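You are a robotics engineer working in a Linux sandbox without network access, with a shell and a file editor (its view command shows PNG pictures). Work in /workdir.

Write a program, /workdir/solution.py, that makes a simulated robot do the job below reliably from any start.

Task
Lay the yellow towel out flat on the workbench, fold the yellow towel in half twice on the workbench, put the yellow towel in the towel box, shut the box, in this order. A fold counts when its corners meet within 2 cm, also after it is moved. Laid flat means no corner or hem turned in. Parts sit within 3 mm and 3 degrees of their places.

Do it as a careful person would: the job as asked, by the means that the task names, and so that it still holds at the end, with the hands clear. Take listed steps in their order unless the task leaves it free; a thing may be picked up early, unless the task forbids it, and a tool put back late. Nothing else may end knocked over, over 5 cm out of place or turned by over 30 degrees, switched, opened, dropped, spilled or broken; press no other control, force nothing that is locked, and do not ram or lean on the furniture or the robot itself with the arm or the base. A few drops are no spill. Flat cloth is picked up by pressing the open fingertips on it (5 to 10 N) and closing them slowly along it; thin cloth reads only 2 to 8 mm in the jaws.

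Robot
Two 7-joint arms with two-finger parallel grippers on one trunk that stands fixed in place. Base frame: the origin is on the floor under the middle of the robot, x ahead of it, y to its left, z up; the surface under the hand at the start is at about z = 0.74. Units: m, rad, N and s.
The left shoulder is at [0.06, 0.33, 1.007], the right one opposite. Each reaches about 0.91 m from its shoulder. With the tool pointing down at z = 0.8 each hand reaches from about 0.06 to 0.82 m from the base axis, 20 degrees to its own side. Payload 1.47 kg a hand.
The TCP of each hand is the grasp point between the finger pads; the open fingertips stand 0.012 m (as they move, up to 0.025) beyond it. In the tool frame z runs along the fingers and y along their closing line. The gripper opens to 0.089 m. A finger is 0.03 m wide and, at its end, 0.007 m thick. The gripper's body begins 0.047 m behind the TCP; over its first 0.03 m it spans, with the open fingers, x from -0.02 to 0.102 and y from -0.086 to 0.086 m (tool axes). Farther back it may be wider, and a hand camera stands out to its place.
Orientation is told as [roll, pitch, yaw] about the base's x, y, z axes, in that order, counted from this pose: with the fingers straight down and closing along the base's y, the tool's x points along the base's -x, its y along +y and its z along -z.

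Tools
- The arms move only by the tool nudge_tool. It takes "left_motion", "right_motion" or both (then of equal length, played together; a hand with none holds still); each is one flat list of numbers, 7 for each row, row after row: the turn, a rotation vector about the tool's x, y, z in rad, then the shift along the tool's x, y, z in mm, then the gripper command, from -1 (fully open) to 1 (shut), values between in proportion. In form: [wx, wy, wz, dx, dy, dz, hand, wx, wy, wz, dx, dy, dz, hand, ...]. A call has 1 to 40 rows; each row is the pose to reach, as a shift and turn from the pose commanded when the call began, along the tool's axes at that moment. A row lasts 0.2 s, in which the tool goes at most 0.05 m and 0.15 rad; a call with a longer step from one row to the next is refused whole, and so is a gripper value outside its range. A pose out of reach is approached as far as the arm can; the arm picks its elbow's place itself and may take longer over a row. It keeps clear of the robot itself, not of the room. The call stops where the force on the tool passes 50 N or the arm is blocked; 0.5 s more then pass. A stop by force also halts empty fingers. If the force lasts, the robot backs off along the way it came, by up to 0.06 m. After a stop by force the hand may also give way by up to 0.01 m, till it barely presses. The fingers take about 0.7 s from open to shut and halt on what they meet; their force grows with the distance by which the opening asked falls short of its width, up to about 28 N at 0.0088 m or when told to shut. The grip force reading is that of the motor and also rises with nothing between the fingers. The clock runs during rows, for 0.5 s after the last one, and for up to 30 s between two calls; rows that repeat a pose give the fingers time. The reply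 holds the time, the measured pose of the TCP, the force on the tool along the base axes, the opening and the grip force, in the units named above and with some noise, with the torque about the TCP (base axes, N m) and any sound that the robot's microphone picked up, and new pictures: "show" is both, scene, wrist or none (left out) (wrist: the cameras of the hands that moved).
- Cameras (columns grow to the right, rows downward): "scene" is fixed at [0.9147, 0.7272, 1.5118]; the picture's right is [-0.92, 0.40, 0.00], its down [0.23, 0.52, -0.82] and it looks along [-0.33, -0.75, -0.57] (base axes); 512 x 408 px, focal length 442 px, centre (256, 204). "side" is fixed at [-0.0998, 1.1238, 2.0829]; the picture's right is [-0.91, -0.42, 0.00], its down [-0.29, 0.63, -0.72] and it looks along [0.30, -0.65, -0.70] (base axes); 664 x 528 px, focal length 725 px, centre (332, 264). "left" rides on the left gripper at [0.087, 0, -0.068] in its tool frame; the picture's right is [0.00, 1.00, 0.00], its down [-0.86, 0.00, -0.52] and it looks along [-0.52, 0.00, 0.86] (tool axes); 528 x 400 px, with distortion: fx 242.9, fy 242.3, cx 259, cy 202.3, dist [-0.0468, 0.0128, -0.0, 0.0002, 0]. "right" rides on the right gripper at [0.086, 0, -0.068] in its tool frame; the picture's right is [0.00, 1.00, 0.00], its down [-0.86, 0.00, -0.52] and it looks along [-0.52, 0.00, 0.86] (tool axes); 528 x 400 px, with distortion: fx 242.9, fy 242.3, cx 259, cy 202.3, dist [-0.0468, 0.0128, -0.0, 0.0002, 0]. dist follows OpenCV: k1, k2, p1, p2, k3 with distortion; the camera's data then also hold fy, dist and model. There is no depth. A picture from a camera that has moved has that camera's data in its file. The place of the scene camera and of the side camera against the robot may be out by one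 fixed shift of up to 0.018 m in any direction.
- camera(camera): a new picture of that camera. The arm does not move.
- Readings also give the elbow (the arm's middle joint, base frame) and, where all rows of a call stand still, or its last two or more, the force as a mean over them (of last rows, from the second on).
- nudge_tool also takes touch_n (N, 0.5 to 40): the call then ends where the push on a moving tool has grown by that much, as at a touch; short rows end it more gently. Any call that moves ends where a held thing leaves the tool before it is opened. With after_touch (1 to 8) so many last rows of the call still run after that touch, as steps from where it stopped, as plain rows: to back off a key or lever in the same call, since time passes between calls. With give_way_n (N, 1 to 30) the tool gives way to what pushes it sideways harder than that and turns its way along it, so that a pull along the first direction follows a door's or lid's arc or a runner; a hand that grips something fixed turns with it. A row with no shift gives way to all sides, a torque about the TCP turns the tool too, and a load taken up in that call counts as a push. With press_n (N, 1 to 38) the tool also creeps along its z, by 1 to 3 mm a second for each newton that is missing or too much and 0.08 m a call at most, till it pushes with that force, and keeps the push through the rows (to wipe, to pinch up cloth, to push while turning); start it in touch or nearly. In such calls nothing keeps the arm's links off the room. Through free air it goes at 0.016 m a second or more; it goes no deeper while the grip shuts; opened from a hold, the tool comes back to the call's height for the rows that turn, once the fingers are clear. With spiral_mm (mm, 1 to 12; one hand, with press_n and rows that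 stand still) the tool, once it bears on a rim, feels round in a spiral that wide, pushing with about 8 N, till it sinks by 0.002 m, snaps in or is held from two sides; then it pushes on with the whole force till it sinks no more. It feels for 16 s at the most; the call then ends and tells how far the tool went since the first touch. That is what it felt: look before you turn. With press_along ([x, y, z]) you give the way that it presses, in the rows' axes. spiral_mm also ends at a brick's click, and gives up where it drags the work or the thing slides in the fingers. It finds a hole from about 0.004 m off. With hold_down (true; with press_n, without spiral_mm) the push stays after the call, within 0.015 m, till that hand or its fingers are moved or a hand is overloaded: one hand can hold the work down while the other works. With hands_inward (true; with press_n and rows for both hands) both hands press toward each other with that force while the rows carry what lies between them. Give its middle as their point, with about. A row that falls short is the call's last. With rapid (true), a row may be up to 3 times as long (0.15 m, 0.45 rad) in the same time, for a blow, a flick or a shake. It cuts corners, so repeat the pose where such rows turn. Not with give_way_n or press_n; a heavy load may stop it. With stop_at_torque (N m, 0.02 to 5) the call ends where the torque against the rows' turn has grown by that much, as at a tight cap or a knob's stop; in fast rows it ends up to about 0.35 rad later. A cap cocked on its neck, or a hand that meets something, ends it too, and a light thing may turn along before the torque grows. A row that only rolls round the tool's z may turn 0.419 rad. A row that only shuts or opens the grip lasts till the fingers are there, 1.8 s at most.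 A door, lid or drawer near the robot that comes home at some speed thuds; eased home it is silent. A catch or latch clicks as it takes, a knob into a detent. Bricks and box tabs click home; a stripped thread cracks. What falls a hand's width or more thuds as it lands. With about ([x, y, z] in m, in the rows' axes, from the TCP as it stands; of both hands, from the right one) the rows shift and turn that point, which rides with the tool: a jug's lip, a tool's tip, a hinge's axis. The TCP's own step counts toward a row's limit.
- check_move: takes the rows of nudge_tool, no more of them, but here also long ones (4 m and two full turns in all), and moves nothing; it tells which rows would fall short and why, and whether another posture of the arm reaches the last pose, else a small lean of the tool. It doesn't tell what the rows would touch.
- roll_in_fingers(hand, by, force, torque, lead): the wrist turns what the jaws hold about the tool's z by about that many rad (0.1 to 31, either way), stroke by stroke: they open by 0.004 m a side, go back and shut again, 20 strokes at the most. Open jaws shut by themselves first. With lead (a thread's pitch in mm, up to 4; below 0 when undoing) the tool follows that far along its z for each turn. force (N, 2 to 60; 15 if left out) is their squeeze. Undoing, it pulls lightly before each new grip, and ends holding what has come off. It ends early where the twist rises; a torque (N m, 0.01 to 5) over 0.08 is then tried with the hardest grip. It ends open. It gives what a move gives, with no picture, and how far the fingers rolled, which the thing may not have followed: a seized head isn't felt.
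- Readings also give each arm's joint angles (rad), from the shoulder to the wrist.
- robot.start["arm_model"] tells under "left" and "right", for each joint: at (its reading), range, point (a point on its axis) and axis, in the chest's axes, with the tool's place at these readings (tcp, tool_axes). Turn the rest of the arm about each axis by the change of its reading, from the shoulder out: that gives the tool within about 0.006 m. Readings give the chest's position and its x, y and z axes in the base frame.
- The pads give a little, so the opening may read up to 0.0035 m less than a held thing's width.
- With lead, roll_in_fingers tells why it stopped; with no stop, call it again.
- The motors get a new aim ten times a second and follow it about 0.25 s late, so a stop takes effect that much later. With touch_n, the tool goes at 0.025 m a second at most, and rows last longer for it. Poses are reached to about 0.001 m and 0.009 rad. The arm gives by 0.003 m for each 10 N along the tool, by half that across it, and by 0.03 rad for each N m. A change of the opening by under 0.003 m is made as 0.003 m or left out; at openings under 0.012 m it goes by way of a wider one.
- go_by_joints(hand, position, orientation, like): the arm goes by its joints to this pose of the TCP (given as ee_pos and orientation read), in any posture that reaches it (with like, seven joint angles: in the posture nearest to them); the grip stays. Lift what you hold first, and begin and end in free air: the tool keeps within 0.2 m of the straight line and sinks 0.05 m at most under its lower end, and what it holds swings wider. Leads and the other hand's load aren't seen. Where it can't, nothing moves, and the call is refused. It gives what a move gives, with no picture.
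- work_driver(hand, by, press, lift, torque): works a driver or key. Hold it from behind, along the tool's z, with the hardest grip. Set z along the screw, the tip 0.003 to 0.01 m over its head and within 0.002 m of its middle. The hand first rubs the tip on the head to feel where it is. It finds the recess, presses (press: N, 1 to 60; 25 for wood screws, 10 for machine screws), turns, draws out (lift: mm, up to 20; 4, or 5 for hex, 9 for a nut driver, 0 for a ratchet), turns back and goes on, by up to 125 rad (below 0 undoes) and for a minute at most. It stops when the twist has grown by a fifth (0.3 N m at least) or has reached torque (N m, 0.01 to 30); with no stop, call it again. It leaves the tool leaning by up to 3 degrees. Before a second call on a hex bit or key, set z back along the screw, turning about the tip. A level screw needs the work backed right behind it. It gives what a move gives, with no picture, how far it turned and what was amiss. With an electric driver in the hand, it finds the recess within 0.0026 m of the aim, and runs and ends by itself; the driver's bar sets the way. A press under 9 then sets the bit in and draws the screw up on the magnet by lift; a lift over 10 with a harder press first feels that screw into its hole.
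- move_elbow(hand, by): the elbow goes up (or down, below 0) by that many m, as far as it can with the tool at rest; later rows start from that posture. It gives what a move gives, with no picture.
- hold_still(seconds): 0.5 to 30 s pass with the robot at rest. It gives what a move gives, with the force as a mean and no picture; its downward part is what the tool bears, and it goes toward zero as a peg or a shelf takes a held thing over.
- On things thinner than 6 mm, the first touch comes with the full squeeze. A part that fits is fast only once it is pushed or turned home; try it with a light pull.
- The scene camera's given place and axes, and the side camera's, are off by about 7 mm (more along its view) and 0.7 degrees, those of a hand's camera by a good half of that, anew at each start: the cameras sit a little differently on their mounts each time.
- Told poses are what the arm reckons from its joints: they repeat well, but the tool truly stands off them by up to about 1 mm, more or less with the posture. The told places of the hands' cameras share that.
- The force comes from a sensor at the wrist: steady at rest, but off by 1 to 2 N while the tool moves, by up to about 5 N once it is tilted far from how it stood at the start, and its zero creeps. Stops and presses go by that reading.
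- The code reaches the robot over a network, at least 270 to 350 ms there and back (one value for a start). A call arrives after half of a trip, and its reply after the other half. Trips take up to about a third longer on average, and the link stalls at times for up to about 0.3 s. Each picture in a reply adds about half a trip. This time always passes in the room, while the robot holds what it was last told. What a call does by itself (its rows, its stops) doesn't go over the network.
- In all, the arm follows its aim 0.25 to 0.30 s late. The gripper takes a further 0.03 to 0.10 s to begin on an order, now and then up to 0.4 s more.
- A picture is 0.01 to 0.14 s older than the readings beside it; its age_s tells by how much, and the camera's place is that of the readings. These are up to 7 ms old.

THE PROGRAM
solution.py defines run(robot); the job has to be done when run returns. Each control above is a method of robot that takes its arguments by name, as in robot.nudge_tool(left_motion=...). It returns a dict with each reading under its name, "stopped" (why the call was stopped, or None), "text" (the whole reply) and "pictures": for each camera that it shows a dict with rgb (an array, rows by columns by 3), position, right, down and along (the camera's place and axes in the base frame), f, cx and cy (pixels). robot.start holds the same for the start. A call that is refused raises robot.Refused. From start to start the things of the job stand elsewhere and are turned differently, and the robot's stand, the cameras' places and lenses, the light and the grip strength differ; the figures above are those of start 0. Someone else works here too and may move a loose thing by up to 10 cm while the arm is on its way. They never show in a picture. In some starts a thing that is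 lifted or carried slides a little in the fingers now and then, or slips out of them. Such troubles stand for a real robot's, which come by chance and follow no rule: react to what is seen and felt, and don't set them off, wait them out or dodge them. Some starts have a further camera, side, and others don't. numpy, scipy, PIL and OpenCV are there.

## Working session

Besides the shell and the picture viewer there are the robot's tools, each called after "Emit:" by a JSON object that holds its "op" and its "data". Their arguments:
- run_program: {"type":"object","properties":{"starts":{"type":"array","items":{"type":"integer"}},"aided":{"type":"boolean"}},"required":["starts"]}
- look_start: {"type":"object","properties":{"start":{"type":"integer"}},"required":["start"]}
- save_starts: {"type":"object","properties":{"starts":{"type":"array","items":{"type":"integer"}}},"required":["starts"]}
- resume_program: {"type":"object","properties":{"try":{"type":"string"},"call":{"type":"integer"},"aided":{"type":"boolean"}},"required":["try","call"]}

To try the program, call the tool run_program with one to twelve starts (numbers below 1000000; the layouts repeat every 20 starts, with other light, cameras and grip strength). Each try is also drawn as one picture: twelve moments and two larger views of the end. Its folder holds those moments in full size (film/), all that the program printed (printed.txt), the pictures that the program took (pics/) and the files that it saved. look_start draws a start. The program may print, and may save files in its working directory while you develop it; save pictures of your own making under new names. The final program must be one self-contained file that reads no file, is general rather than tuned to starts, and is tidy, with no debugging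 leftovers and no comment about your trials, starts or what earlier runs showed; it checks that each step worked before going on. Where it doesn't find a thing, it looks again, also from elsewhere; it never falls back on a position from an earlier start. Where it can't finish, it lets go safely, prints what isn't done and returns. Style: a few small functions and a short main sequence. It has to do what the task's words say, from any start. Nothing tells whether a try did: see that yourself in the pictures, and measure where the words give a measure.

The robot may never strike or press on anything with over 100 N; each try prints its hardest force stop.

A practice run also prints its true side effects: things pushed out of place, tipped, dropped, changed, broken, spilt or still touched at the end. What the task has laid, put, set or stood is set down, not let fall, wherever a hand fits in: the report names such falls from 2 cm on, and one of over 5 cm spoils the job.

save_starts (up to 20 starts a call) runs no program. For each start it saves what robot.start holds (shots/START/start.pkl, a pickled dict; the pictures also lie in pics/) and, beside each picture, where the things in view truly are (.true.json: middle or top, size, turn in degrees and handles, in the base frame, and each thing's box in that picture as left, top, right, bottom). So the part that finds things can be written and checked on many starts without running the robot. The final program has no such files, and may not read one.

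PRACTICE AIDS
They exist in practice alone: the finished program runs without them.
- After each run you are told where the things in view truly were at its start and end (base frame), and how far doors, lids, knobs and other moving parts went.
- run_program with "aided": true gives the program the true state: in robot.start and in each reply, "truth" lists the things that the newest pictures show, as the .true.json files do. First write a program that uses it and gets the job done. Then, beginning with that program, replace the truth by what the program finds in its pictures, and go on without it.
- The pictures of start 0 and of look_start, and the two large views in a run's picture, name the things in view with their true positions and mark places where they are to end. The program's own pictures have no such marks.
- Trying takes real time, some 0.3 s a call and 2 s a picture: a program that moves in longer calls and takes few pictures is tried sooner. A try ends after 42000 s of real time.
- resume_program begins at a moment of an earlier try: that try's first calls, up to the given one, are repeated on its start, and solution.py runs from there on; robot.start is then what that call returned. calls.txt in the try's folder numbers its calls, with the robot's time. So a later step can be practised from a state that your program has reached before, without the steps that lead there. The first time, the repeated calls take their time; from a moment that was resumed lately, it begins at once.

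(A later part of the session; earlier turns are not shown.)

View /workdir/v/m.png

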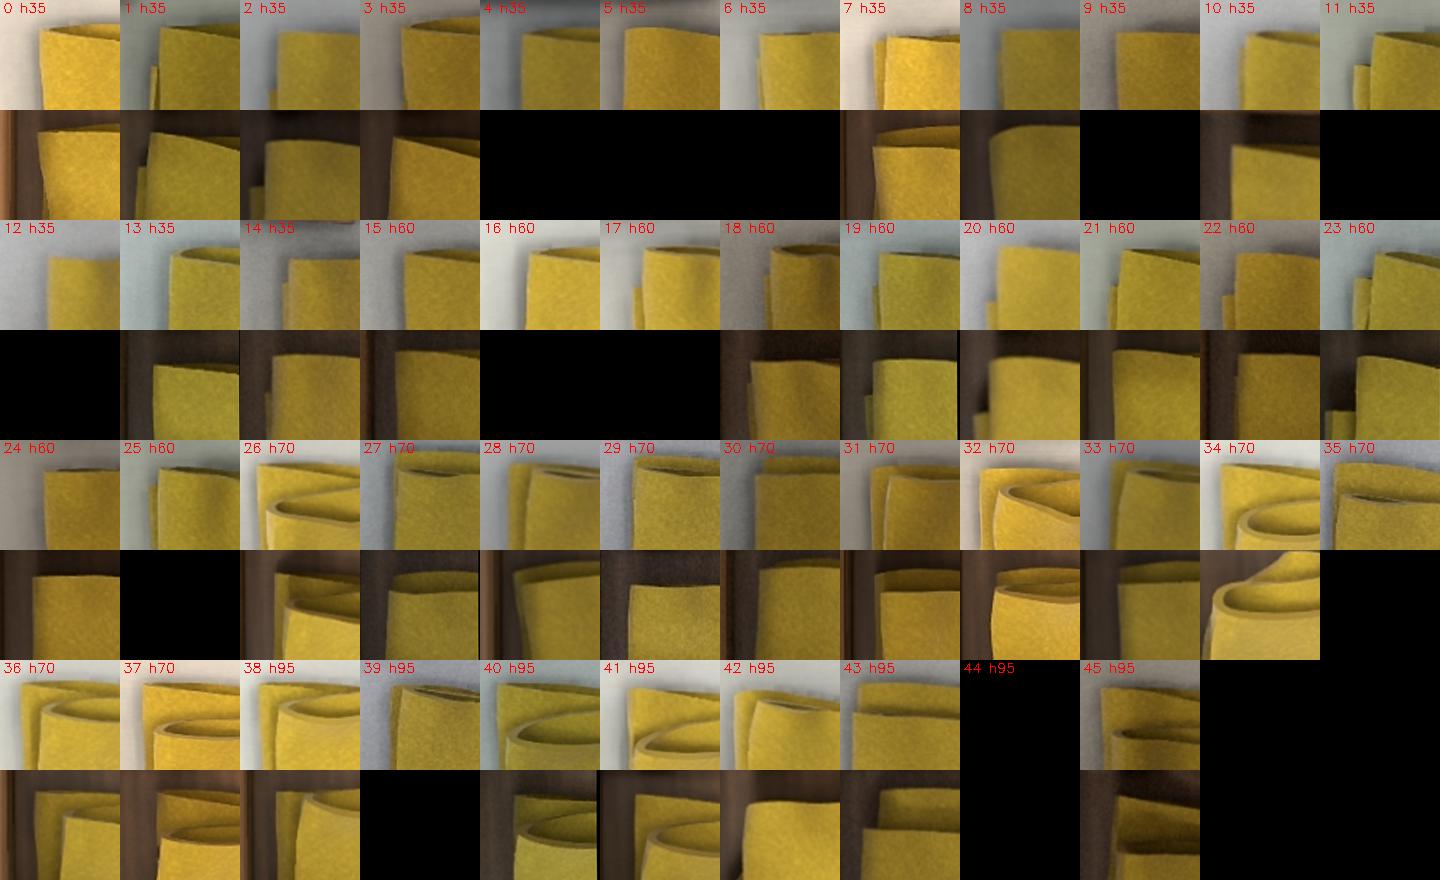

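```bash
cd /workdir && cat src/[a-y]_*.py > solution.py && cmp solution.py dev/solution_087.py && wc -l src/*.py && cat src/e_fold.py
```

```text
  239 src/a_rig.py
  234 src/b_see.py
  142 src/c_find.py
  167 src/d_flat.py
  201 src/e_fold.py
  115 src/f_lid.py
   50 src/g_main.py
 1148 total


# ---------------------------------------------------------------- folding

PRESSED = 0.0025      # thickness of a layer under a finger that pins it
SINK = 0.005          # a finger aimed this far into the cloth pins it with about 10 N
DEPTH = {1: 0.038, 2: 0.058, 4: 0.069}    # how far from the edge so many layers are pinned to be scooped up
FROM_HEM = 0.035      # how far beside their corners stacked layers are taken
INSET = {"left": 0.001, "right": 0.012}   # inner layers stick out after the second fold, so they are laid inward


def finger_at(xy, height, yaw, gap, side, tilt=0.0):
    """The pose that puts the tip of the finger on one side at a height over the bench, leaning to that side."""
    p = pose((0, 0), 0, yaw, gap, side * tilt)
    p[:3] = vec(*xy, BENCH + height) - vec(*(side * np.cos(tilt)), np.sin(tilt)) * gap / 2 - axes_of(p)[:, 2] * tip_length(gap)
    return p


def yaw_near(yaw, closing):
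    return yaw + wrapped(closing_yaw(closing) - yaw, np.pi)


def scooping(edge, inward, yaw, layers):
    """The poses in which the inner finger pins the layers while the outer one gathers them from the bench."""
    depth, height = DEPTH[layers], layers * PRESSED
    return [finger_at(edge + depth * inward, height - SINK, yaw_near(yaw, inward), gap, inward, np.arcsin((height - 0.0018) / (gap + FINGER)))
            for gap in np.linspace(depth + 0.008, 0.011 + 0.0037 * layers, 8)]


def scoop(rig, ways):
    """Takes hold of an edge; returns the poses of the hands, set upright."""
    rig.travel({h: changed(way[0], rise=0.024) for h, way in ways.items()})
    rig.move({h: way[:1] for h, way in ways.items()}, speed=0.03, rest=1)
    rig.play({h: way[1:] + [changed(way[-1], gap=0)] for h, way in ways.items()})
    if not all(map(rig.holds, ways)):
        raise Trouble("the fingers found no cloth")
    if max(map(rig.gap, ways)) > 0.024:
        raise Trouble("the fingers caught more than the cloth")
    return {h: changed(rig.aim[h], lean=(0, 0)) for h in ways}


def stroking(edge, outward, yaw, length, height):
    """The poses in which shut fingers stroke a turned-up edge outward and pat it down."""
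    course = ((-1, length + 0.005), (-1, 0.022), (-0.6, 0.018), (-0.25, 0.008), (-0.2, 0), (-0.2, 0.03))
    return [finger_at(edge + (share * length - 0.011) * outward, height + rise, yaw, 0.004, -outward) for share, rise in course]


def lay_down(rig, edges, way, depth, height, loose=0.0):
    """Holds the cloth down with the trailing finger, lets its gathered edge unroll to each hand's place and smooths it."""
    yaws, wide = {h: rig.aim[h][3] for h in edges}, min(depth + 0.01, 0.066)

    def at(hand, back, rise, gap):
        return finger_at(edges[hand] - (depth + back) * way, height + loose + rise, yaws[hand], gap, -way)

    carry(rig, {h: [at(h, 0.002, 0, 0)] for h in edges}, 0.04)
    rig.play({h: [at(h, 0.006, -0.15 * height, gap) for gap in np.linspace(rig.gap(h) + 0.004, wide, 6)] for h in edges})
    rig.move({h: [at(h, 0.008, depth + 0.003, wide)] for h in edges}, speed=0.08)
    rig.move({h: stroking(edges[h] - 0.005 * way, way, yaws[h], depth + 0.005, height) for h in edges}, speed=0.07)


def turn_over(rig, jobs, way, layers):
    """Scoops up an edge and takes it in a low arc onto the opposite one; a hand's job is (point, its place, yaw)."""
    depth, height, apex = DEPTH[layers], 2 * layers * LAYER, 0.04 + 0.015 * layers
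    starts = scoop(rig, {h: scooping(point, way, yaw, layers) for h, (point, _, yaw) in jobs.items()})
    stops = {h: finger_at(jobs[h][1] - (depth + 0.002) * way, height + 0.012, starts[h][3], 0, -way) for h in jobs}
    arc = ((0.06, 0.03), (0.3, apex), (0.75, 0.8 * apex), (0.97, 0.015), (1, 0))
    carry(rig, {h: [changed(starts[h] + share * (stops[h] - starts[h]), rise=rise) for share, rise in arc] for h in jobs}, 0.15)
    lay_down(rig, {h: jobs[h][1] for h in jobs}, way, depth, height)


def check_folded(rig, near, size, layers):
    """The folded towel, if it has the size it should have."""
    patch = find_towel(rig, near, "right", layers)
    if (patch.size > size + 0.03).any() or (patch.size < size - 0.02).any() or patch.area < 0.8 * patch.size.prod():
        raise Trouble("the layers of the fold do not meet")
    return patch


def smooth_corners(rig, patch):
    """Strokes down the two corners by which the towel was laid."""
    quad = rectangle_of(patch)
    ways = {}
    for hand, corner, beside, beyond in (("left", *quad[[0, 1, 3]]), ("right", *quad[[1, 0, 2]])):
        outward = unit(unit(corner - beside) + unit(corner - beyond))
        ways[hand] = stroking(corner - 0.006 * outward, outward, yaw_near(SIDE[hand] * 0.75 * np.pi, outward), 0.045, LAYER)
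    rig.travel({h: way[0] for h, way in ways.items()})
    rig.move(ways, speed=0.07)
    patch = find_towel(rig, patch.middle, "right")
    if not is_flat(patch):
        raise Trouble("the towel no longer lies flat")
    return patch


def fold_lengthwise(rig, patch):
    """Both hands turn the near hem over onto the far one; returns the folded strip."""
    near_left, near_right, far_right, far_left = rectangle_of(patch)
    across = unit(near_left + far_left - near_right - far_right)
    ahead = vec(across[1], -across[0])
    jobs = {h: (near - 0.021 * SIDE[h] * across, far - (0.021 * SIDE[h] + INSET[h] * SIDE[h]) * across, SIDE[h] * np.pi / 2)
            for h, near, far in (("left", near_left, far_left), ("right", near_right, far_right))}
    turn_over(rig, jobs, ahead, 1)
    strip = check_folded(rig, patch.middle + ahead * TOWEL[1] / 4, TOWEL * (1, 0.5), 2)
    quad = rectangle_of(strip)
    if np.linalg.norm(quad[[0, 1]] - quad[[3, 2]], axis=1).max() > TOWEL[1] / 2 + 0.008:
        raise Trouble("the hems of the first fold do not meet")
    return strip


def fold_across(rig, patch):
    """The right hand turns the right end of the strip over onto its left end; returns where the packet lies."""
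    right, left = rectangle_of(patch)[2:]
    across = unit(left - right)
    beside = FROM_HEM * vec(-across[1], across[0])
    turn_over(rig, {"right": (right + beside, left + beside, -np.pi)}, across, 2)
    return patch.middle + across * TOWEL[0] / 4


def thickness_at(rig, xy, outward, floor):
    """Feels how high the cloth lies under the inner edge of the shut fingers."""
    def at(height):
        return finger_at(xy + FINGER * outward, floor + height, yaw_near(-1.25 * np.pi, outward), 0.003, -outward, -0.35)

    rig.travel({"right": at(0.055)})
    rig.touch_down("right", at(0.002)[2], 3)
    rig.press(["right"], 6)
    thickness = rig.measured("right")[0][2] - at(0)[2]
    rig.move({"right": [at(0.065)]}, 0.1)
    return thickness


def check_corners(rig, patch, opening, floor, before=None):
    """Feels that no layer is short or tucked in at the corner of a packet whose open end has this heading; returns its thickness."""
    frame = np.array([along(opening), along(opening - np.pi / 2)])
    rough = max(patch.outline, key=lambda xy: xy @ frame.sum(0))
    yaw = yaw_near(-1.25 * np.pi, frame[0])
    rig.travel({"right": pose(rough + 0.09 * along(yaw), 0.94, yaw, WIDE)})
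    seen = rig.look("right").patches("towel", BENCH + floor + 2 * LAYER)
    points = (np.vstack([ring_of(p.outline) for p in seen or [patch]]) - rough) @ frame.T
    corner = points[(abs(points) < 0.04).all(1)].max(0, initial=-0.04)
    inside, *spots = rough + (corner - [(0.04, 0.045), (0.018, 0.03), (0.03, 0.015)]) @ frame
    full = max(thickness_at(rig, inside, frame[0], floor), before or 3.5 * LAYER)
    least, most = full - PRESSED, (before or full) + 0.002
    if full > most or not all(least < thickness_at(rig, xy, outward, floor) < most for xy, outward in zip(spots, frame)):
        raise Trouble("the corners of the folds do not meet")
    return full


# ---------------------------------------------------------------- into the box

FLOOR = 0.005         # height of the box's floor over the bench
FAR_END = 0.100       # how far beyond the box's middle the open end of the packet is laid


def packet_scooping(patch):
    """The poses that scoop up the open end of the packet, and the direction in which that end points."""
    right, left = rectangle_of(patch)[2:]
    across = unit(left - right)
    out, aside = ((ring_of(patch.outline) - left) @ np.array([across, (-across[1], across[0])]).T).T
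    edge = left + FROM_HEM * vec(-across[1], across[0]) + out[abs(aside - FROM_HEM) < 0.018].max(initial=-0.01) * across
    return scooping(edge, -across, -np.pi, 4), across


def can_scoop(site, patch):
    way, across = packet_scooping(patch)
    return max(overreach("right", p) for p in way) <= 0 and site.room_for(way[0][:2], across, way[0][6] + 0.02)


def draw_near(rig, site, patch):
    """Presses on the packet and slides it toward the right arm, if that cannot scoop it up where it lies."""
    if can_scoop(site, patch):
        return patch
    start, shift = patch.middle - (0, 0.015), vec(0, -0.1)
    rig.travel({"right": pose(start, BENCH + 0.045 + tip_length(0.07), -np.pi, 0.07)})
    rig.touch_down("right", BENCH + 0.008 + tip_length(0.07), 3)
    rig.move({"right": [changed(rig.aim["right"], xy=start + shift)]}, speed=0.06, rest=1)
    return check_folded(rig, patch.middle + shift, TOWEL / 2, 4)


def stow(rig, box, patch):
    """Carries the packet by its open end and draws it over the rim into the box, corners first, so that all else trails."""
    way, across = packet_scooping(patch)
    held = scoop(rig, {"right": way})["right"]
    carry(rig, {"right": [changed(held, xy=held[:2] - shift * across, z=z) for shift, z in ((0.02, 0.82), (0.1, 0.92), (0.1, 0.98))]}, 0.15)
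    ahead, right = along(box[2]), along(box[2] - np.pi / 2)
    pin = box[:2] + (FAR_END - DEPTH[4]) * ahead + (0.068 - FROM_HEM) * right
    course = [finger_at(pin - back * (ahead + 0.7 * right), FLOOR + height, box[2] - 1.5 * np.pi, 0, -ahead)
              for back, height in ((0.187, 0.22), (0.177, 0.17), (0.137, 0.11), (0.087, 0.075), (0.024, 0.045), (0, 0.031))]
    carry(rig, {"right": course[:1]}, 0.18, rest=2)
    carry(rig, {"right": course[1:]}, 0.1)
    if rig.gap("right") < 0.0115:
        raise Trouble("a layer of the packet slipped from the fingers")
    lay_down(rig, {"right": pin + (DEPTH[4] + 0.002) * ahead}, ahead, DEPTH[4], FLOOR + 4 * LAYER, loose=0.008)


def stowed_packet(rig, site):
    """The packet, if it lies within the box's walls."""
    box = site.box = find_box(rig, site.box)
    view = look_at(rig, "right", box[:2], 1.0, grip_yaw("right", box))
    for patch in view.patches("towel", BENCH + 0.025)[:1]:
        if beyond_hull(view.on_plane(patch.slopes, RIM), footprint(box)).max() < -0.002 and abs(patch.size - TOWEL / 2).max() < 0.04:
            return patch
```

```bash
cd /workdir && cat dev/m20.py && cat src/g_main.py && python3 dev/hem.py 097 | tail -70
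```

```text
LATE = 2000; CYC = [0]
def fold_across(rig, patch):
    near_left, near_right, right, left = rectangle_of(patch)
    across = unit(left - right); down = vec(-across[1], across[0])
    slant = (near_left - left + near_right - right) @ across
    hem = RNG[0].choice([.07, .095] if slant > 0 else [.035, .06])
    out, aside = ((ring_of(patch.outline) - right) @ np.array([-across, down]).T).T
    e = out[abs(aside - hem) < 0.015].max()
    e = np.mean(out[(abs(aside - hem) < 0.015) & (out > -.04)])
    print('@hem', F([slant, hem, e]))
    turn_over(rig, {"right": (right + hem * down - e * across, left + hem * down + e * across, -np.pi)}, across, 2)
    return patch.middle + across * TOWEL[0] / 4
_cc = check_corners
def check_corners(rig, patch, opening, floor, *a):
    r = _cc(rig, patch, opening, floor, *a)
    u, v = along(opening), along(opening - np.pi / 2)
    c = max(patch.outline, key=lambda xy: xy @ (u - v)); yaw = yaw_near(-1.25 * np.pi, v if not floor else u)
    rig.travel({'right': pose(c + .01 * (v - u) - .086 * along(yaw + PI), .93, yaw, WIDE)})
    pic = rig.robot.camera(camera='right')['pictures']['right']; w = View(pic, rig.mount['right'])
    X, Y = np.mgrid[0:160, 0:160] / 2000; P = c + (.025 - X.reshape(-1, 1)) * u + (Y.reshape(-1, 1) - .025) * v
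    sl = w.slopes_to(np.column_stack([P, np.full(len(P), BENCH + floor + .015)]))
    uv = cv2.projectPoints(np.column_stack([sl, np.ones(len(sl))]), np.zeros(3), np.zeros(3), w.lens, w.dist)[0].reshape(160, 160, 2).astype(np.float32)
    cv2.imwrite(f'crease{CYC[0]}{"x" if floor else "b"}.png', cv2.remap(np.asarray(pic['rgb'], np.uint8), uv[..., 0], uv[..., 1], cv2.INTER_CUBIC)[..., ::-1])
    return r
RNG = [None]
def run(robot):
    rig = Rig(robot); site = Site(rig); RNG[0] = np.random.default_rng(int(robot.start['pictures']['scene']['rgb'].sum()))
    for k in range(12):
        if rig.reply['time_s'] > LATE - 170: break
        CYC[0] = k
        try: pack_towel(rig, site); rig.look('right'); corners(rig, 'boxend')
        except Trouble as trouble: recover(rig, site, trouble)
        except Late: break
    rig.travel({})


# ---------------------------------------------------------------- the job

def pack_towel(rig, site):
    make_room(rig, site)
    flat = smooth_corners(rig, lay_flat(rig, site))
    middle = fold_across(rig, fold_lengthwise(rig, flat))
    packet = draw_near(rig, site, check_folded(rig, middle, TOWEL / 2, 4))
    thickness = check_corners(rig, packet, heading(packet_scooping(packet)[1]), 0)
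    site.box = find_box(rig, site.box)
    stow(rig, site.box, check_folded(rig, packet.middle, TOWEL / 2, 4))
    packet = stowed_packet(rig, site)
    if not packet:
        raise Trouble("the towel does not lie neatly in the box")
    check_corners(rig, packet, site.box[2], FLOOR, thickness)


def do_job(rig):
    """Packs the towel and shuts the box; after a step that failed it tidies up and begins again where needed."""
    site, lid_tries, trouble = None, 0, None
    for _ in range(30):
        try:
            site = site or Site(rig)
            if trouble:
                recover(rig, site, trouble)
            if lid_tries:
                free_box(rig, site)
            if lid_tries % 7 == 0 or not stowed_packet(rig, site):
                lid_tries = 0
                pack_towel(rig, site)
            lid_tries += 1
            return shut_box(rig, site)
        except Trouble as new:
            trouble = new
    if site:
        with suppress(Trouble):
            recover(rig, site, trouble)
    raise Trouble("the box is not shut" if lid_tries else "the towel does not lie folded in the box")


def run(robot):
    rig = Rig(robot)
    try:
        do_job(rig)
        print("The towel lies folded in the shut box.")
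    except Trouble as trouble:
        print("Not done:", trouble)
    with suppress(Trouble):
        rig.travel({})
52 fold1 6 W
0 127 1 s-33 h35 e3 3,4|0,13|-2,6,18 M13 > 3,2|0,12|-1,11,14 M12 YY 11,7,17,13
1 119 0 s-31 h35 e6 8,2|12,16|11,1,21 M20 > 2,7|3,16|6,6,20 M16 nY 10,10,16,12
2 112 3 s-28 h35 e4 -5,3|2,12|0,10,17 M12 > -6,8|4,10|4,12,14 M13 YY 9,8,18,14
3 115 3 s-28 h35 e3 -3,4|-3,7|-4,-5,23 M12 > 0,-2|-5,9|-4,-3,21 M12 YY 9,8,17,13
4 112 5 s-27 h35 e2 -1,3|-5,20|-4,7,17 M21 > - n 8,8,11 a layer of the
5 115 4 s-26 h35 e3 -1,3|1,15|-3,15,21 M15 > - Y 12,9,16,13 the towel does
6 124 4 s-23 h35 e2 -3,2|1,0|-4,0,19 M5 > - Y 11,8,14 a layer of the
7 127 2 s-21 h35 e3 -3,1|2,-9|0,-32,20 M33 > -8,11|-4,2|-4,-12,20 M23 nn 14,13,17,13
8 112 4 s-19 h35 e4 2,2|2,-2|-1,-4,18 M7 > 0,11|-2,7|-6,11,15 M13 YY 10,8,16,14
9 130 2 s-19 h35 e3 -1,2|0,4|-5,7,24 M9 > - Y 12,9,14,12 the towel does
10 117 3 s-18 h35 e1 -2,0|-8,2|0,-6,19 M11 > -6,7|-11,11|-3,8,19 M16 YY 10,9,16,12
11 119 1 s-16 h35 e1 -10,-8|-1,9|1,-2,19 M19 > - n 12,12,15 a layer of the
12 117 1 s-15 h35 e1 -7,3|-1,10|-13,14,13 M19 > - n 11,9,14,12 the towel does
13 113 1 s-14 h35 e2 2,-3|-10,0|-1,-7,17 M12 > 2,-5|-13,8|-4,5,19 M20 YY 10,10,18,14
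14 122 5 s-9 h35 e1 -6,0|6,-8|-12,1,14 M20 > -17,13|-3,9|-12,19,6 M22 Yn 9,9,16,13
15 122 3 s-26 h60 e1 -1,1|-7,8|-8,3,17 M11 > -1,-3|-5,7|-7,8,17 M13 YY 8,8,18,14
16 131 1 s-25 h60 e6 1,-2|-7,12|-2,-2,20 M16 > - n 9,9,16 a layer of the
17 124 1 s-24 h60 e4 0,2|3,10|2,-4,21 M14 > - Y 9,7,14 a layer of the
18 130 4 s-24 h60 e4 -3,1|-2,3|-8,-3,18 M9 > -8,8|-4,3|-5,0,19 M11 YY 8,8,18,14
19 113 3 s-21 h60 e5 5,-5|5,-1|3,-6,16 M7 > 0,6|2,6|3,3,18 M6 YY 8,8,20,15
20 117 0 s-20 h60 e2 -6,4|5,11|-1,7,15 M13 > -11,11|3,12|6,10,13 M17 YY 9,9,20,13
21 119 2 s-20 h60 e4 -1,-4|0,9|2,1,20 M13 > -5,-2|-6,13|-4,14,14 M16 YY 9,8,17,13
22 130 3 s-19 h60 e2 -3,-1|3,-2|4,-1,19 M7 > -6,7|0,3|-2,7,17 M9 YY 9,9,17,14
23 113 2 s-18 h60 e2 -16,-4|1,3|0,-2,18 M18 > -19,-3|5,3|10,4,11 M30 nn 10,8,17,13
24 115 2 s-18 h60 e5 -1,1|-4,-1|-2,-3,19 M4 > 0,10|-3,6|0,5,17 M10 YY 13,12,16,14
25 119 3 s-16 h60 e4 2,-5|5,-10|0,-20,19 M20 > - Y 8,7,15,13 the corners of
26 124 2 s10 h70 e-4 -1,-4|-11,5|-3,-20,25 M26 > 0,-2|-9,10|5,-6,21 M21 nn 9,9,16,13
27 114 1 s15 h70 e-6 0,4|-1,1|-5,7,17 M9 > -3,11|-1,11|-6,16,13 M17 YY 11,10,17,14
28 112 2 s16 h70 e-6 -1,2|1,9|6,0,20 M10 > -6,7|2,9|1,7,18 M9 YY 10,9,17,13
29 118 2 s18 h70 e-7 0,3|-4,10|-6,10,18 M12 > -1,29|2,33|1,36,10 M36 Yn 13,12,14,12
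30 122 2 s18 h70 e-6 1,5|-4,9|-12,13,18 M18 > -3,11|-5,12|-12,21,11 M24 Yn 13,9,16,13
31 115 0 s19 h70 e-9 -4,7|-3,-3|5,0,20 M11 > -9,10|-9,6|0,10,18 M13 Yn 10,9,18,13
32 127 4 s20 h70 e-8 -3,4|-4,9|1,-6,18 M16 > -6,10|-8,12|-2,8,14 M14 Yn 9,8,15,13
33 112 1 s21 h70 e-8 1,2|3,8|1,1,18 M9 > -2,9|0,11|-3,9,17 M11 YY 13,13,17,13
34 131 3 s21 h70 e-3 -3,-6|-4,-2|1,-20,20 M20 > 4,-3|10,-3|21,-16,16 M26 nn 9,8,14,14
35 118 4 s22 h70 e-6 2,-4|1,-4|3,-9,20 M9 > - Y 14,12,17 a layer of the
36 131 0 s22 h70 e-8 -3,-2|3,4|-2,-3,20 M9 > -3,6|6,3|18,-4,18 M23 Yn 8,8,16,14
37 127 0 s27 h70 e-8 -1,-3|-2,-1|-1,-5,19 M5 > -8,0|-8,0|0,-3,21 M9 Yn 9,8,16,14
38 131 2 s14 h95 e-3 -4,-2|2,9|-1,2,16 M13 > -6,-1|2,11|7,4,17 M14 Yn 9,8,16,13
39 118 0 s15 h95 e-5 -1,0|1,6|2,0,27 M6 > - Y 9,9,15,12 the box is now
40 113 0 s18 h95 e-4 -3,-3|-5,1|-2,-15,21 M16 > -5,12|-6,12|0,-4,19 M17 Yn 10,8,18,14
41 131 4 s19 h95 e-4 12,-6|4,2|8,-17,18 M19 > 11,-3|5,0|14,-19,19 M24 nn 8,8,17,13
42 124 0 s20 h95 e-9 -10,3|7,1|4,-1,19 M17 > -11,10|15,9|17,7,7 M28 Yn 10,9,16,13
43 122 1 s23 h95 e-11 3,7|0,-2|-3,-6,24 M14 > 1,13|-1,3|-8,3,21 M13 Yn 10,10,15,13
44 115 1 s26 h95 e-7 2,-8|-12,-8|5,-11,20 M17 > -  11,10 the layers of 
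45 130 1 s30 h95 e-8 -9,-5|-11,-10|-6,-9,24 M15 > -14,1|-13,-4|3,-4,20 M18 nn 8,8,14,13
```

```bash
cd /workdir && cat dev/hem.py && ls dev | head -100
```

```text
/e6.py)
import glob,re,sys,cv2,os,numpy as np
R=[];n=W=0
for run in sys.argv[1:]:
  for f in sorted(glob.glob(f'/workdir/runs/{run}_*/log.txt')):
    for k,c in enumerate(open(f).read().split('@cycle')[1:]):
        n+='@fold1' in c; W+='first fold' in c
        m=re.search(r'@hem (\S+)',c)
        if not m: continue
        s,h,e=eval(m[1])[:3]; g=lambda t:[[int(x) for x in re.findall(r'-?\d+',re.sub(r'[AB][12]','',l))] for l in re.findall('@'+t+r' +(A2.*MAX \d+)',c)]
        R.append(dict(d=os.path.dirname(f),k=k,s=s,h=h,e=e,f2=g('fold2'),bx=g('box'),end=g('boxend'),meet=''.join('Y' if x=='True' else 'n' for x in re.findall(r'meet (\w+)',c)),j=re.findall(r'jaws (?:end )?\[(\d+)\]',c),tr=[t[:14] for t in re.findall('Trying again: (.*)',c.split('@hem')[1])]))
print(n,'fold1',W,'W')
R.sort(key=lambda r:(r['h'],r['s'])); ims=[]
for i,r in enumerate(R):
    f=lambda v:f'{v[0]},{v[1]}|{v[3]},{v[4]}|{v[6]},{v[7]},{v[8]} M{v[9]}'
    print(i,r['d'][-3:],r['k'],f"s{r['s']} h{r['h']} e{r['e']}",f(r['f2'][0]) if r['f2'] else '-','>',f(r['end'][0]) if r['end'] else '-',r['meet'],','.join(r['j']),*r['tr'])
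    p=[cv2.imread(f"{r['d']}/crease{r['k']}{x}.png") if os.path.exists(f"{r['d']}/crease{r['k']}{x}.png") else np.zeros((160,160,3),np.uint8) for x in 'bx']
    im=np.vstack([x[20:130,20:140] for x in p]); cv2.putText(im,f"{i} h{r['h']}",(3,12),0,.45,(0,0,255),1); ims.append(im)
while len(ims)%12: ims.append(ims[0]*0)
cv2.imwrite('/workdir/v/m.png',np.vstack([np.hstack(ims[i:i+12]) for i in range(0,len(ims),12)]))
a.sh
brief.sh
c.py
col.py
ctx.py
cyc.py
data
dbg.py
dists.py
dv.py
e1.py
e2.py
e3.py
e4.py
e5.py
e6.py
e7.py
e8.py
e9.py
est.py
est2.py
f1.py
f1stat.py
g1.py
g2.py
g3.py
h1.py
h2.py
h3.py
h4.py
h5.py
harvest.py
hem.py
inbox.py
j9.py
jaw.py
k.sh
k1.py
k2.py
kx.py
last.sh
lastbench.py
lastbox.py
lib.py
m1.py
m10.py
m11.py
m12.py
m13.py
m14.py
m15.py
m16.py
m17.py
m18.py
m19.py
m2.py
m20.py
m3.py
m4.py
m5.py
m6.py
m7.py
m8.py
m9.py
mk.sh
mk2.sh
mont.py
n1.py
n2.py
n3.py
n4.py
nv.py
old_e_fold.txt
qstat.py
reg.py
reg2.py
reg3.py
reg4.py
s.sh
seq.py
sheet.py
slant.py
slid.py
solution_087.py
t1.py
t10.py
t2.py
t3.py
t4.py
t5.py
t6.py
t7.py
t8.py
t9.py
thr.py
top.py
truths.py
up.py
wid.py
x.py
```

```bash
cd /workdir && cat dev/m12.py && cat dev/mk2.sh && sed -n 1,140p src/c_find.py
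```

```text
_ft = find_towel
class Late(Exception): pass
def find_towel(rig, near, hand=None, layers=1):
    if layers == 1 and rig.reply['time_s'] > LATE: raise Late
    return _ft(rig, near, hand, layers)
LATE = 1150
_cm = check_corners
def check_corners(*a):
    """logs both probes always"""
    global all
    import builtins
    def all(g):
        print('@  meet', builtins.all(list(g))); return True
    try: return _cm(*a)
    finally: del all
def run(robot):
    rig = Rig(robot); site = Site(rig); rng = np.random.default_rng(int(robot.start['pictures']['scene']['rgb'].sum())); ok = False
    for k in range(8):
        if rig.reply['time_s'] > LATE - 170: break
        ok = False; DEPTH[2] = rng.choice([.055, .058])
        try:
            pack_towel(rig, site); ok = True
            rig.travel({'right': changed(rig.aim['right'], z=0.9, gap=WIDE)}); rig.look('right'); corners(rig, 'boxend')
        except Trouble as trouble: recover(rig, site, trouble)
        except Late: break
    for k in range(3 * ok):
        try: k and free_box(rig, site); shut_box(rig, site); break
        except Trouble as trouble: recover(rig, site, trouble)
    rig.travel({})
#!/bin/sh
cd /workdir; cat src/[a-y]_*.py dev/dbg.py $(for f in "$@"; do echo dev/$f.py; done) > solution.py; python3 -c "import ast;ast.parse(open('solution.py').read())"; date


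# ---------------------------------------------------------------- finding things

VANTAGES = [(0.50, -0.48), (0.50, -0.15), (0.50, 0.20), (0.62, 0.42), (0.66, -0.42), (0.66, -0.08)]


def nearer_hand(xy):
    return "left" if xy[1] > 0.0 else "right"


def look_at(rig, hand, xy, height=1.05, yaw=None):
    """A view from above in which the open fingers do not hide the place."""
    yaw = SIDE[hand] * np.pi if yaw is None else yaw
    rig.travel({hand: pose(xy - 0.05 * along(yaw), height, yaw, WIDE)})
    return rig.look(hand)


def search(rig, name, pick, near, hand=None):
    """The whole outline of a thing: looks at a likely place first and then all over the bench."""
    for place in [near, *sorted(VANTAGES, key=lambda v: np.linalg.norm(v - near))]:
        for height in (1.05, 1.08, 1.14):
            patch = pick(look_at(rig, hand or nearer_hand(place), vec(*place), height))
            if patch is None:
                break
            if patch.whole or height > 1.1:
                return patch
            place = np.clip(patch.middle + (0, 0.03), (0.33, -0.62), (0.70, 0.45))
        hand = None
    raise Trouble(f"the {name} is nowhere to be seen")


def grip_yaw(hand, place):
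    """The yaw with which the jaws close along the long side of the lid or the box."""
    middle = 0.75 * np.pi * SIDE[hand]
    return middle + wrapped(place[2] - np.pi / 2 - middle, np.pi)


def find_lid(rig, hand, place):
    """The lid's place (x, y, yaw), seen from right above it."""
    for _ in range(4):
        lid = lid_in(look_at(rig, hand, place[:2], LID_TOP + 0.26, grip_yaw(hand, place))) or search(rig, "lid", lid_in, place[:2])
        moved, place = np.linalg.norm(lid.middle - place[:2]), vec(*lid.middle, lid.yaw)
        if moved < 0.03:
            return place
    raise Trouble("the lid is not clearly seen")


def find_box(rig, place):
    """The box's place (x, y, yaw), seen from right above it."""
    for _ in range(4):
        patch = box_in(look_at(rig, "right", place[:2], RIM + 0.26, grip_yaw("right", place))) or search(rig, "box", box_in, place[:2])
        seen, share = fit_block(patch, vec(*patch.middle, patch.yaw), (BENCH, RIM))
        moved, place = np.linalg.norm(seen[:2] - place[:2]), vec(*seen[:2], wrapped(seen[2], np.pi))
        if share > 0.85 and moved < 0.03 and patch.clear.mean() > 0.8:
            return place
    raise Trouble("the box is not clearly seen")


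def find_towel(rig, near, hand=None, layers=1):
    def largest(view):
        return next((p for p in view.patches("towel", BENCH + layers * LAYER) if p.area > 0.004), None)

    return search(rig, "towel", largest, near, hand)


def calibrate(rig):
    """Finds the box, and from three sides of it how the right hand's camera truly sits."""
    box = vec(*VANTAGES[0], 0)
    for _ in range(3):
        box = find_box(rig, box)
        stands = ((-0.5, (0.03, 0.02), 1.08), (-1.0, (0.02, -0.06), 1.0), (-1.5, (-0.04, 0.02), 1.08))
        patches = [box_in(look_at(rig, "right", box[:2] + shift, z, turn * np.pi)) for turn, shift, z in stands]
        if all(patches):
            mount, box, share = fit_mount(patches, box)
            if share > 0.85:
                rig.mount["right"] = mount
                return box
    raise Trouble("the views of the box do not agree")


def overlap(a, b):
    return min(len(a), len(b)) > 2 and cv2.intersectConvexConvex(a, b)[0] > 0


class Site:
    """Where the things stand, and the free strip of the bench between them."""

    def __init__(self, rig):
        self.box, self.lid = calibrate(rig), vec(0.42, 0.20, np.pi / 2)
        self.tray, self.near = np.zeros((0, 2), np.float32), 0.30
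        rig.aside["right"] = min(self.box[1], rig.aside["right"])
        self.find_edge(look_at(rig, "right", self.box[:2] + (0, 0.3)))
        self.survey(rig)
        self.towel = self.tray.mean(0) if len(self.tray) else self.origin + (0.17, 0)

    def survey(self, rig):
        self.lid = find_lid(rig, "left", self.lid)
        self.tray = self.tray_in(look_at(rig, "left", self.lid[:2] + (0.22, 0)))

    @staticmethod
    def tray_in(view):
        parts = [p.outline for p in view.patches("tray", BENCH + 0.02)]
        return cv2.convexHull(np.vstack(parts).astype(np.float32))[:, 0] if parts else np.zeros((0, 2), np.float32)

    @property
    def right(self):
        return footprint(self.box)[:, 1].max()

    @property
    def left(self):
        tray = self.tray[self.tray[:, 0] < self.near + 0.33]
        return min(footprint(self.lid)[:, 1].min(), tray[:, 1].min(initial=1))

    @property
    def middle(self):
        """The y of the middle of the spread towel, with more room beside the tall box."""
        return self.right + TOWEL[0] / 2 + np.clip(self.left - self.right - TOWEL[0] - 0.04, 0.05, 0.085)

    @property
    def origin(self):
        """The middle of the spread towel's near hem."""
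        return vec(self.near, self.middle)

    def find_edge(self, view):
        """Sets how near to the robot the towel may lie on the bench."""
        xs = np.arange(0.44, 0.25, -0.005)
        ys = np.linspace(self.right + 0.08, self.right + 0.3, 9)
        bench = [np.mean(view.shows("pale", np.column_stack([np.full(9, x), ys]), BENCH)) > 0.5 for x in xs]
        self.near = max(0.30, xs[np.argmin(bench + [False]) - 1] + 0.03)

    def is_free(self, view):
        """Whether a view shows nothing but the towel on the strip."""
        grid = self.origin + 0.01 * np.mgrid[0:28, -21:23].reshape(2, -1).T
        return sum(view.shows(colour, grid, BENCH + LAYER).sum() for colour in ("wood", "tray")) < 25

    def room_for(self, xy, closing, gap):
        """Whether fingers that stand there miss the box, the tray and the lid's edge."""
        fingers = lambda beyond: footprint(vec(*xy, heading(closing)), (gap + 2 * beyond, 0.036))
        lid = footprint(self.lid)
```

```bash
cd /workdir && for s in 115 127 131 113 122; do echo "== $s"; grep -E "@cycle|@hem|meet|Trying|boxend" runs/097_start$s/log.txt | cut -c1-130; done
```

```text
== 115
@cycle [58,69]
@hem [19,70,-9]
@  meet True
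@  meet False
@boxend A2 [-9,10,3] B2 [-9,6,12] B1 [0,10,18] MAX 13 zA1 5 top 36 t=355
@cycle [58,69]
Trying again: stopped in row 10 (right hand): the held thing left the tool; the commanded pose is now the measured one
Trying again: the fingers found no cloth
@hem [26,95,-7]
Trying again: the layers of the fold do not meet
@cycle [58,69]
@hem [-18,60,5]
@  meet True
@  meet True
@boxend A2 [0,10,4] B2 [-3,6,11] B1 [0,5,17] MAX 10 zA1 5 top 37 t=1204
@cycle [58,69]
Trying again: the fingers found no cloth
Trying again: the fingers found no cloth
@hem [-28,35,3]
@  meet True
@  meet True
@boxend A2 [0,-2,8] B2 [-5,9,10] B1 [-4,-3,21] MAX 12 zA1 5 top 30 t=1713
@cycle [58,69]
Trying again: the fingers found no cloth
Trying again: the fingers found no cloth
Trying again: the fingers found no cloth
@hem [-26,35,3]
@  meet True
Trying again: the towel does not lie neatly in the box
== 127
@cycle [58,69]
@hem [27,70,-8]
@  meet True
@  meet False
@boxend A2 [-8,0,6] B2 [-8,0,12] B1 [0,-3,21] MAX 9 zA1 5 top 36 t=346
@cycle [58,69]
@hem [-33,35,3]
@  meet True
@  meet True
@boxend A2 [3,2,5] B2 [0,12,8] B1 [-1,11,14] MAX 12 zA1 5 top 34 t=699
@cycle [58,69]
Trying again: the fingers found no cloth
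Trying again: the fingers found no cloth
Trying again: stopped in row 13 (right hand): the held thing left the tool; the commanded pose is now the measured one
@hem [-21,35,3]
@  meet False
@  meet False
@boxend A2 [-8,11,0] B2 [-4,2,13] B1 [-4,-12,20] MAX 23 zA1 5 top 34 t=1239
@cycle [58,69]
Trying again: the hems of the first fold do not meet
@cycle [58,69]
@hem [20,70,-8]
@  meet True
@  meet False
@boxend A2 [-6,10,1] B2 [-8,12,8] B1 [-2,8,14] MAX 14 zA1 5 top 40 t=1888
== 131
@cycle [58,69]
@hem [22,70,-8]
@  meet True
@  meet False
@boxend A2 [-3,6,4] B2 [6,3,10] B1 [18,-4,18] MAX 23 zA1 5 top 33 t=353
@cycle [58,69]
@hem [-25,60,6]
@  meet False
Trying again: a layer of the packet slipped from the fingers
@cycle [58,69]
@hem [14,95,-3]
@  meet True
@  meet False
@boxend A2 [-6,-1,5] B2 [2,11,3] B1 [7,4,17] MAX 14 zA1 5 top 36 t=956
@cycle [58,69]
@hem [21,70,-3]
@  meet False
@  meet False
@boxend A2 [4,-3,5] B2 [10,-3,10] B1 [21,-16,16] MAX 26 zA1 5 top 55 t=1262
@cycle [58,69]
Trying again: the fingers found no cloth
@hem [19,95,-4]
@  meet False
@  meet False
@boxend A2 [11,-3,4] B2 [5,0,12] B1 [14,-19,19] MAX 24 zA1 5 top 37 t=1615
@cycle [58,69]
Trying again: stopped in row 18 (right hand): the held thing left the tool; the commanded pose is now the measured one
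== 113
@cycle [58,69]
@hem [18,95,-4]
@  meet True
@  meet False
@boxend A2 [-5,12,3] B2 [-6,12,11] B1 [0,-4,19] MAX 17 zA1 5 top 35 t=427
@cycle [58,69]
Trying again: a pose is out of reach
@hem [-14,35,2]
@  meet True
@  meet True
@boxend A2 [2,-5,6] B2 [-13,8,10] B1 [-4,5,19] MAX 20 zA1 5 top 33 t=801
@cycle [58,69]
@hem [-18,60,2]
@  meet False
@  meet False
@boxend A2 [-19,-3,5] B2 [5,3,4] B1 [10,4,11] MAX 30 zA1 5 top 33 t=1377
@cycle [58,69]
Trying again: a pose is out of reach
Trying again: the fingers found no cloth
Trying again: the fingers found no cloth
@hem [-21,60,5]
@  meet True
@  meet True
@boxend A2 [0,6,5] B2 [2,6,10] B1 [3,3,18] MAX 6 zA1 5 top 36 t=1751
@cycle [58,69]
Trying again: the fingers found no cloth
Trying again: the fingers found no cloth
Trying again: the fingers found no cloth
Trying again: the fingers found no cloth
Trying again: the fingers found no cloth
== 122
@cycle [58,69]
Trying again: the fingers missed the knob
@cycle [58,69]
@hem [23,95,-11]
@  meet True
@  meet False
@boxend A2 [1,13,5] B2 [-1,3,16] B1 [-8,3,21] MAX 13 zA1 5 top 32 t=361
@cycle [58,69]
@hem [18,70,-6]
@  meet True
@  meet False
@boxend A2 [-3,11,3] B2 [-5,12,11] B1 [-12,21,11] MAX 24 zA1 5 top 35 t=745
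@cycle [58,69]
Trying again: the fingers found no cloth
@hem [-26,60,1]
@  meet True
@  meet True
@boxend A2 [-1,-3,7] B2 [-5,7,6] B1 [-7,8,17] MAX 13 zA1 5 top 34 t=1578
@cycle [58,69]
Trying again: stopped in row 8 (left hand): the held thing left the tool; the commanded pose is now the measured one
Trying again: stopped in row 16 (right hand): the held thing left the tool; the commanded pose is now the measured one
@cycle [58,69]
@hem [-9,35,1]
@  meet True
@  meet False
@boxend A2 [-17,13,-2] B2 [-3,9,8] B1 [-12,19,6] MAX 22 zA1 7 top 38 t=1955
```

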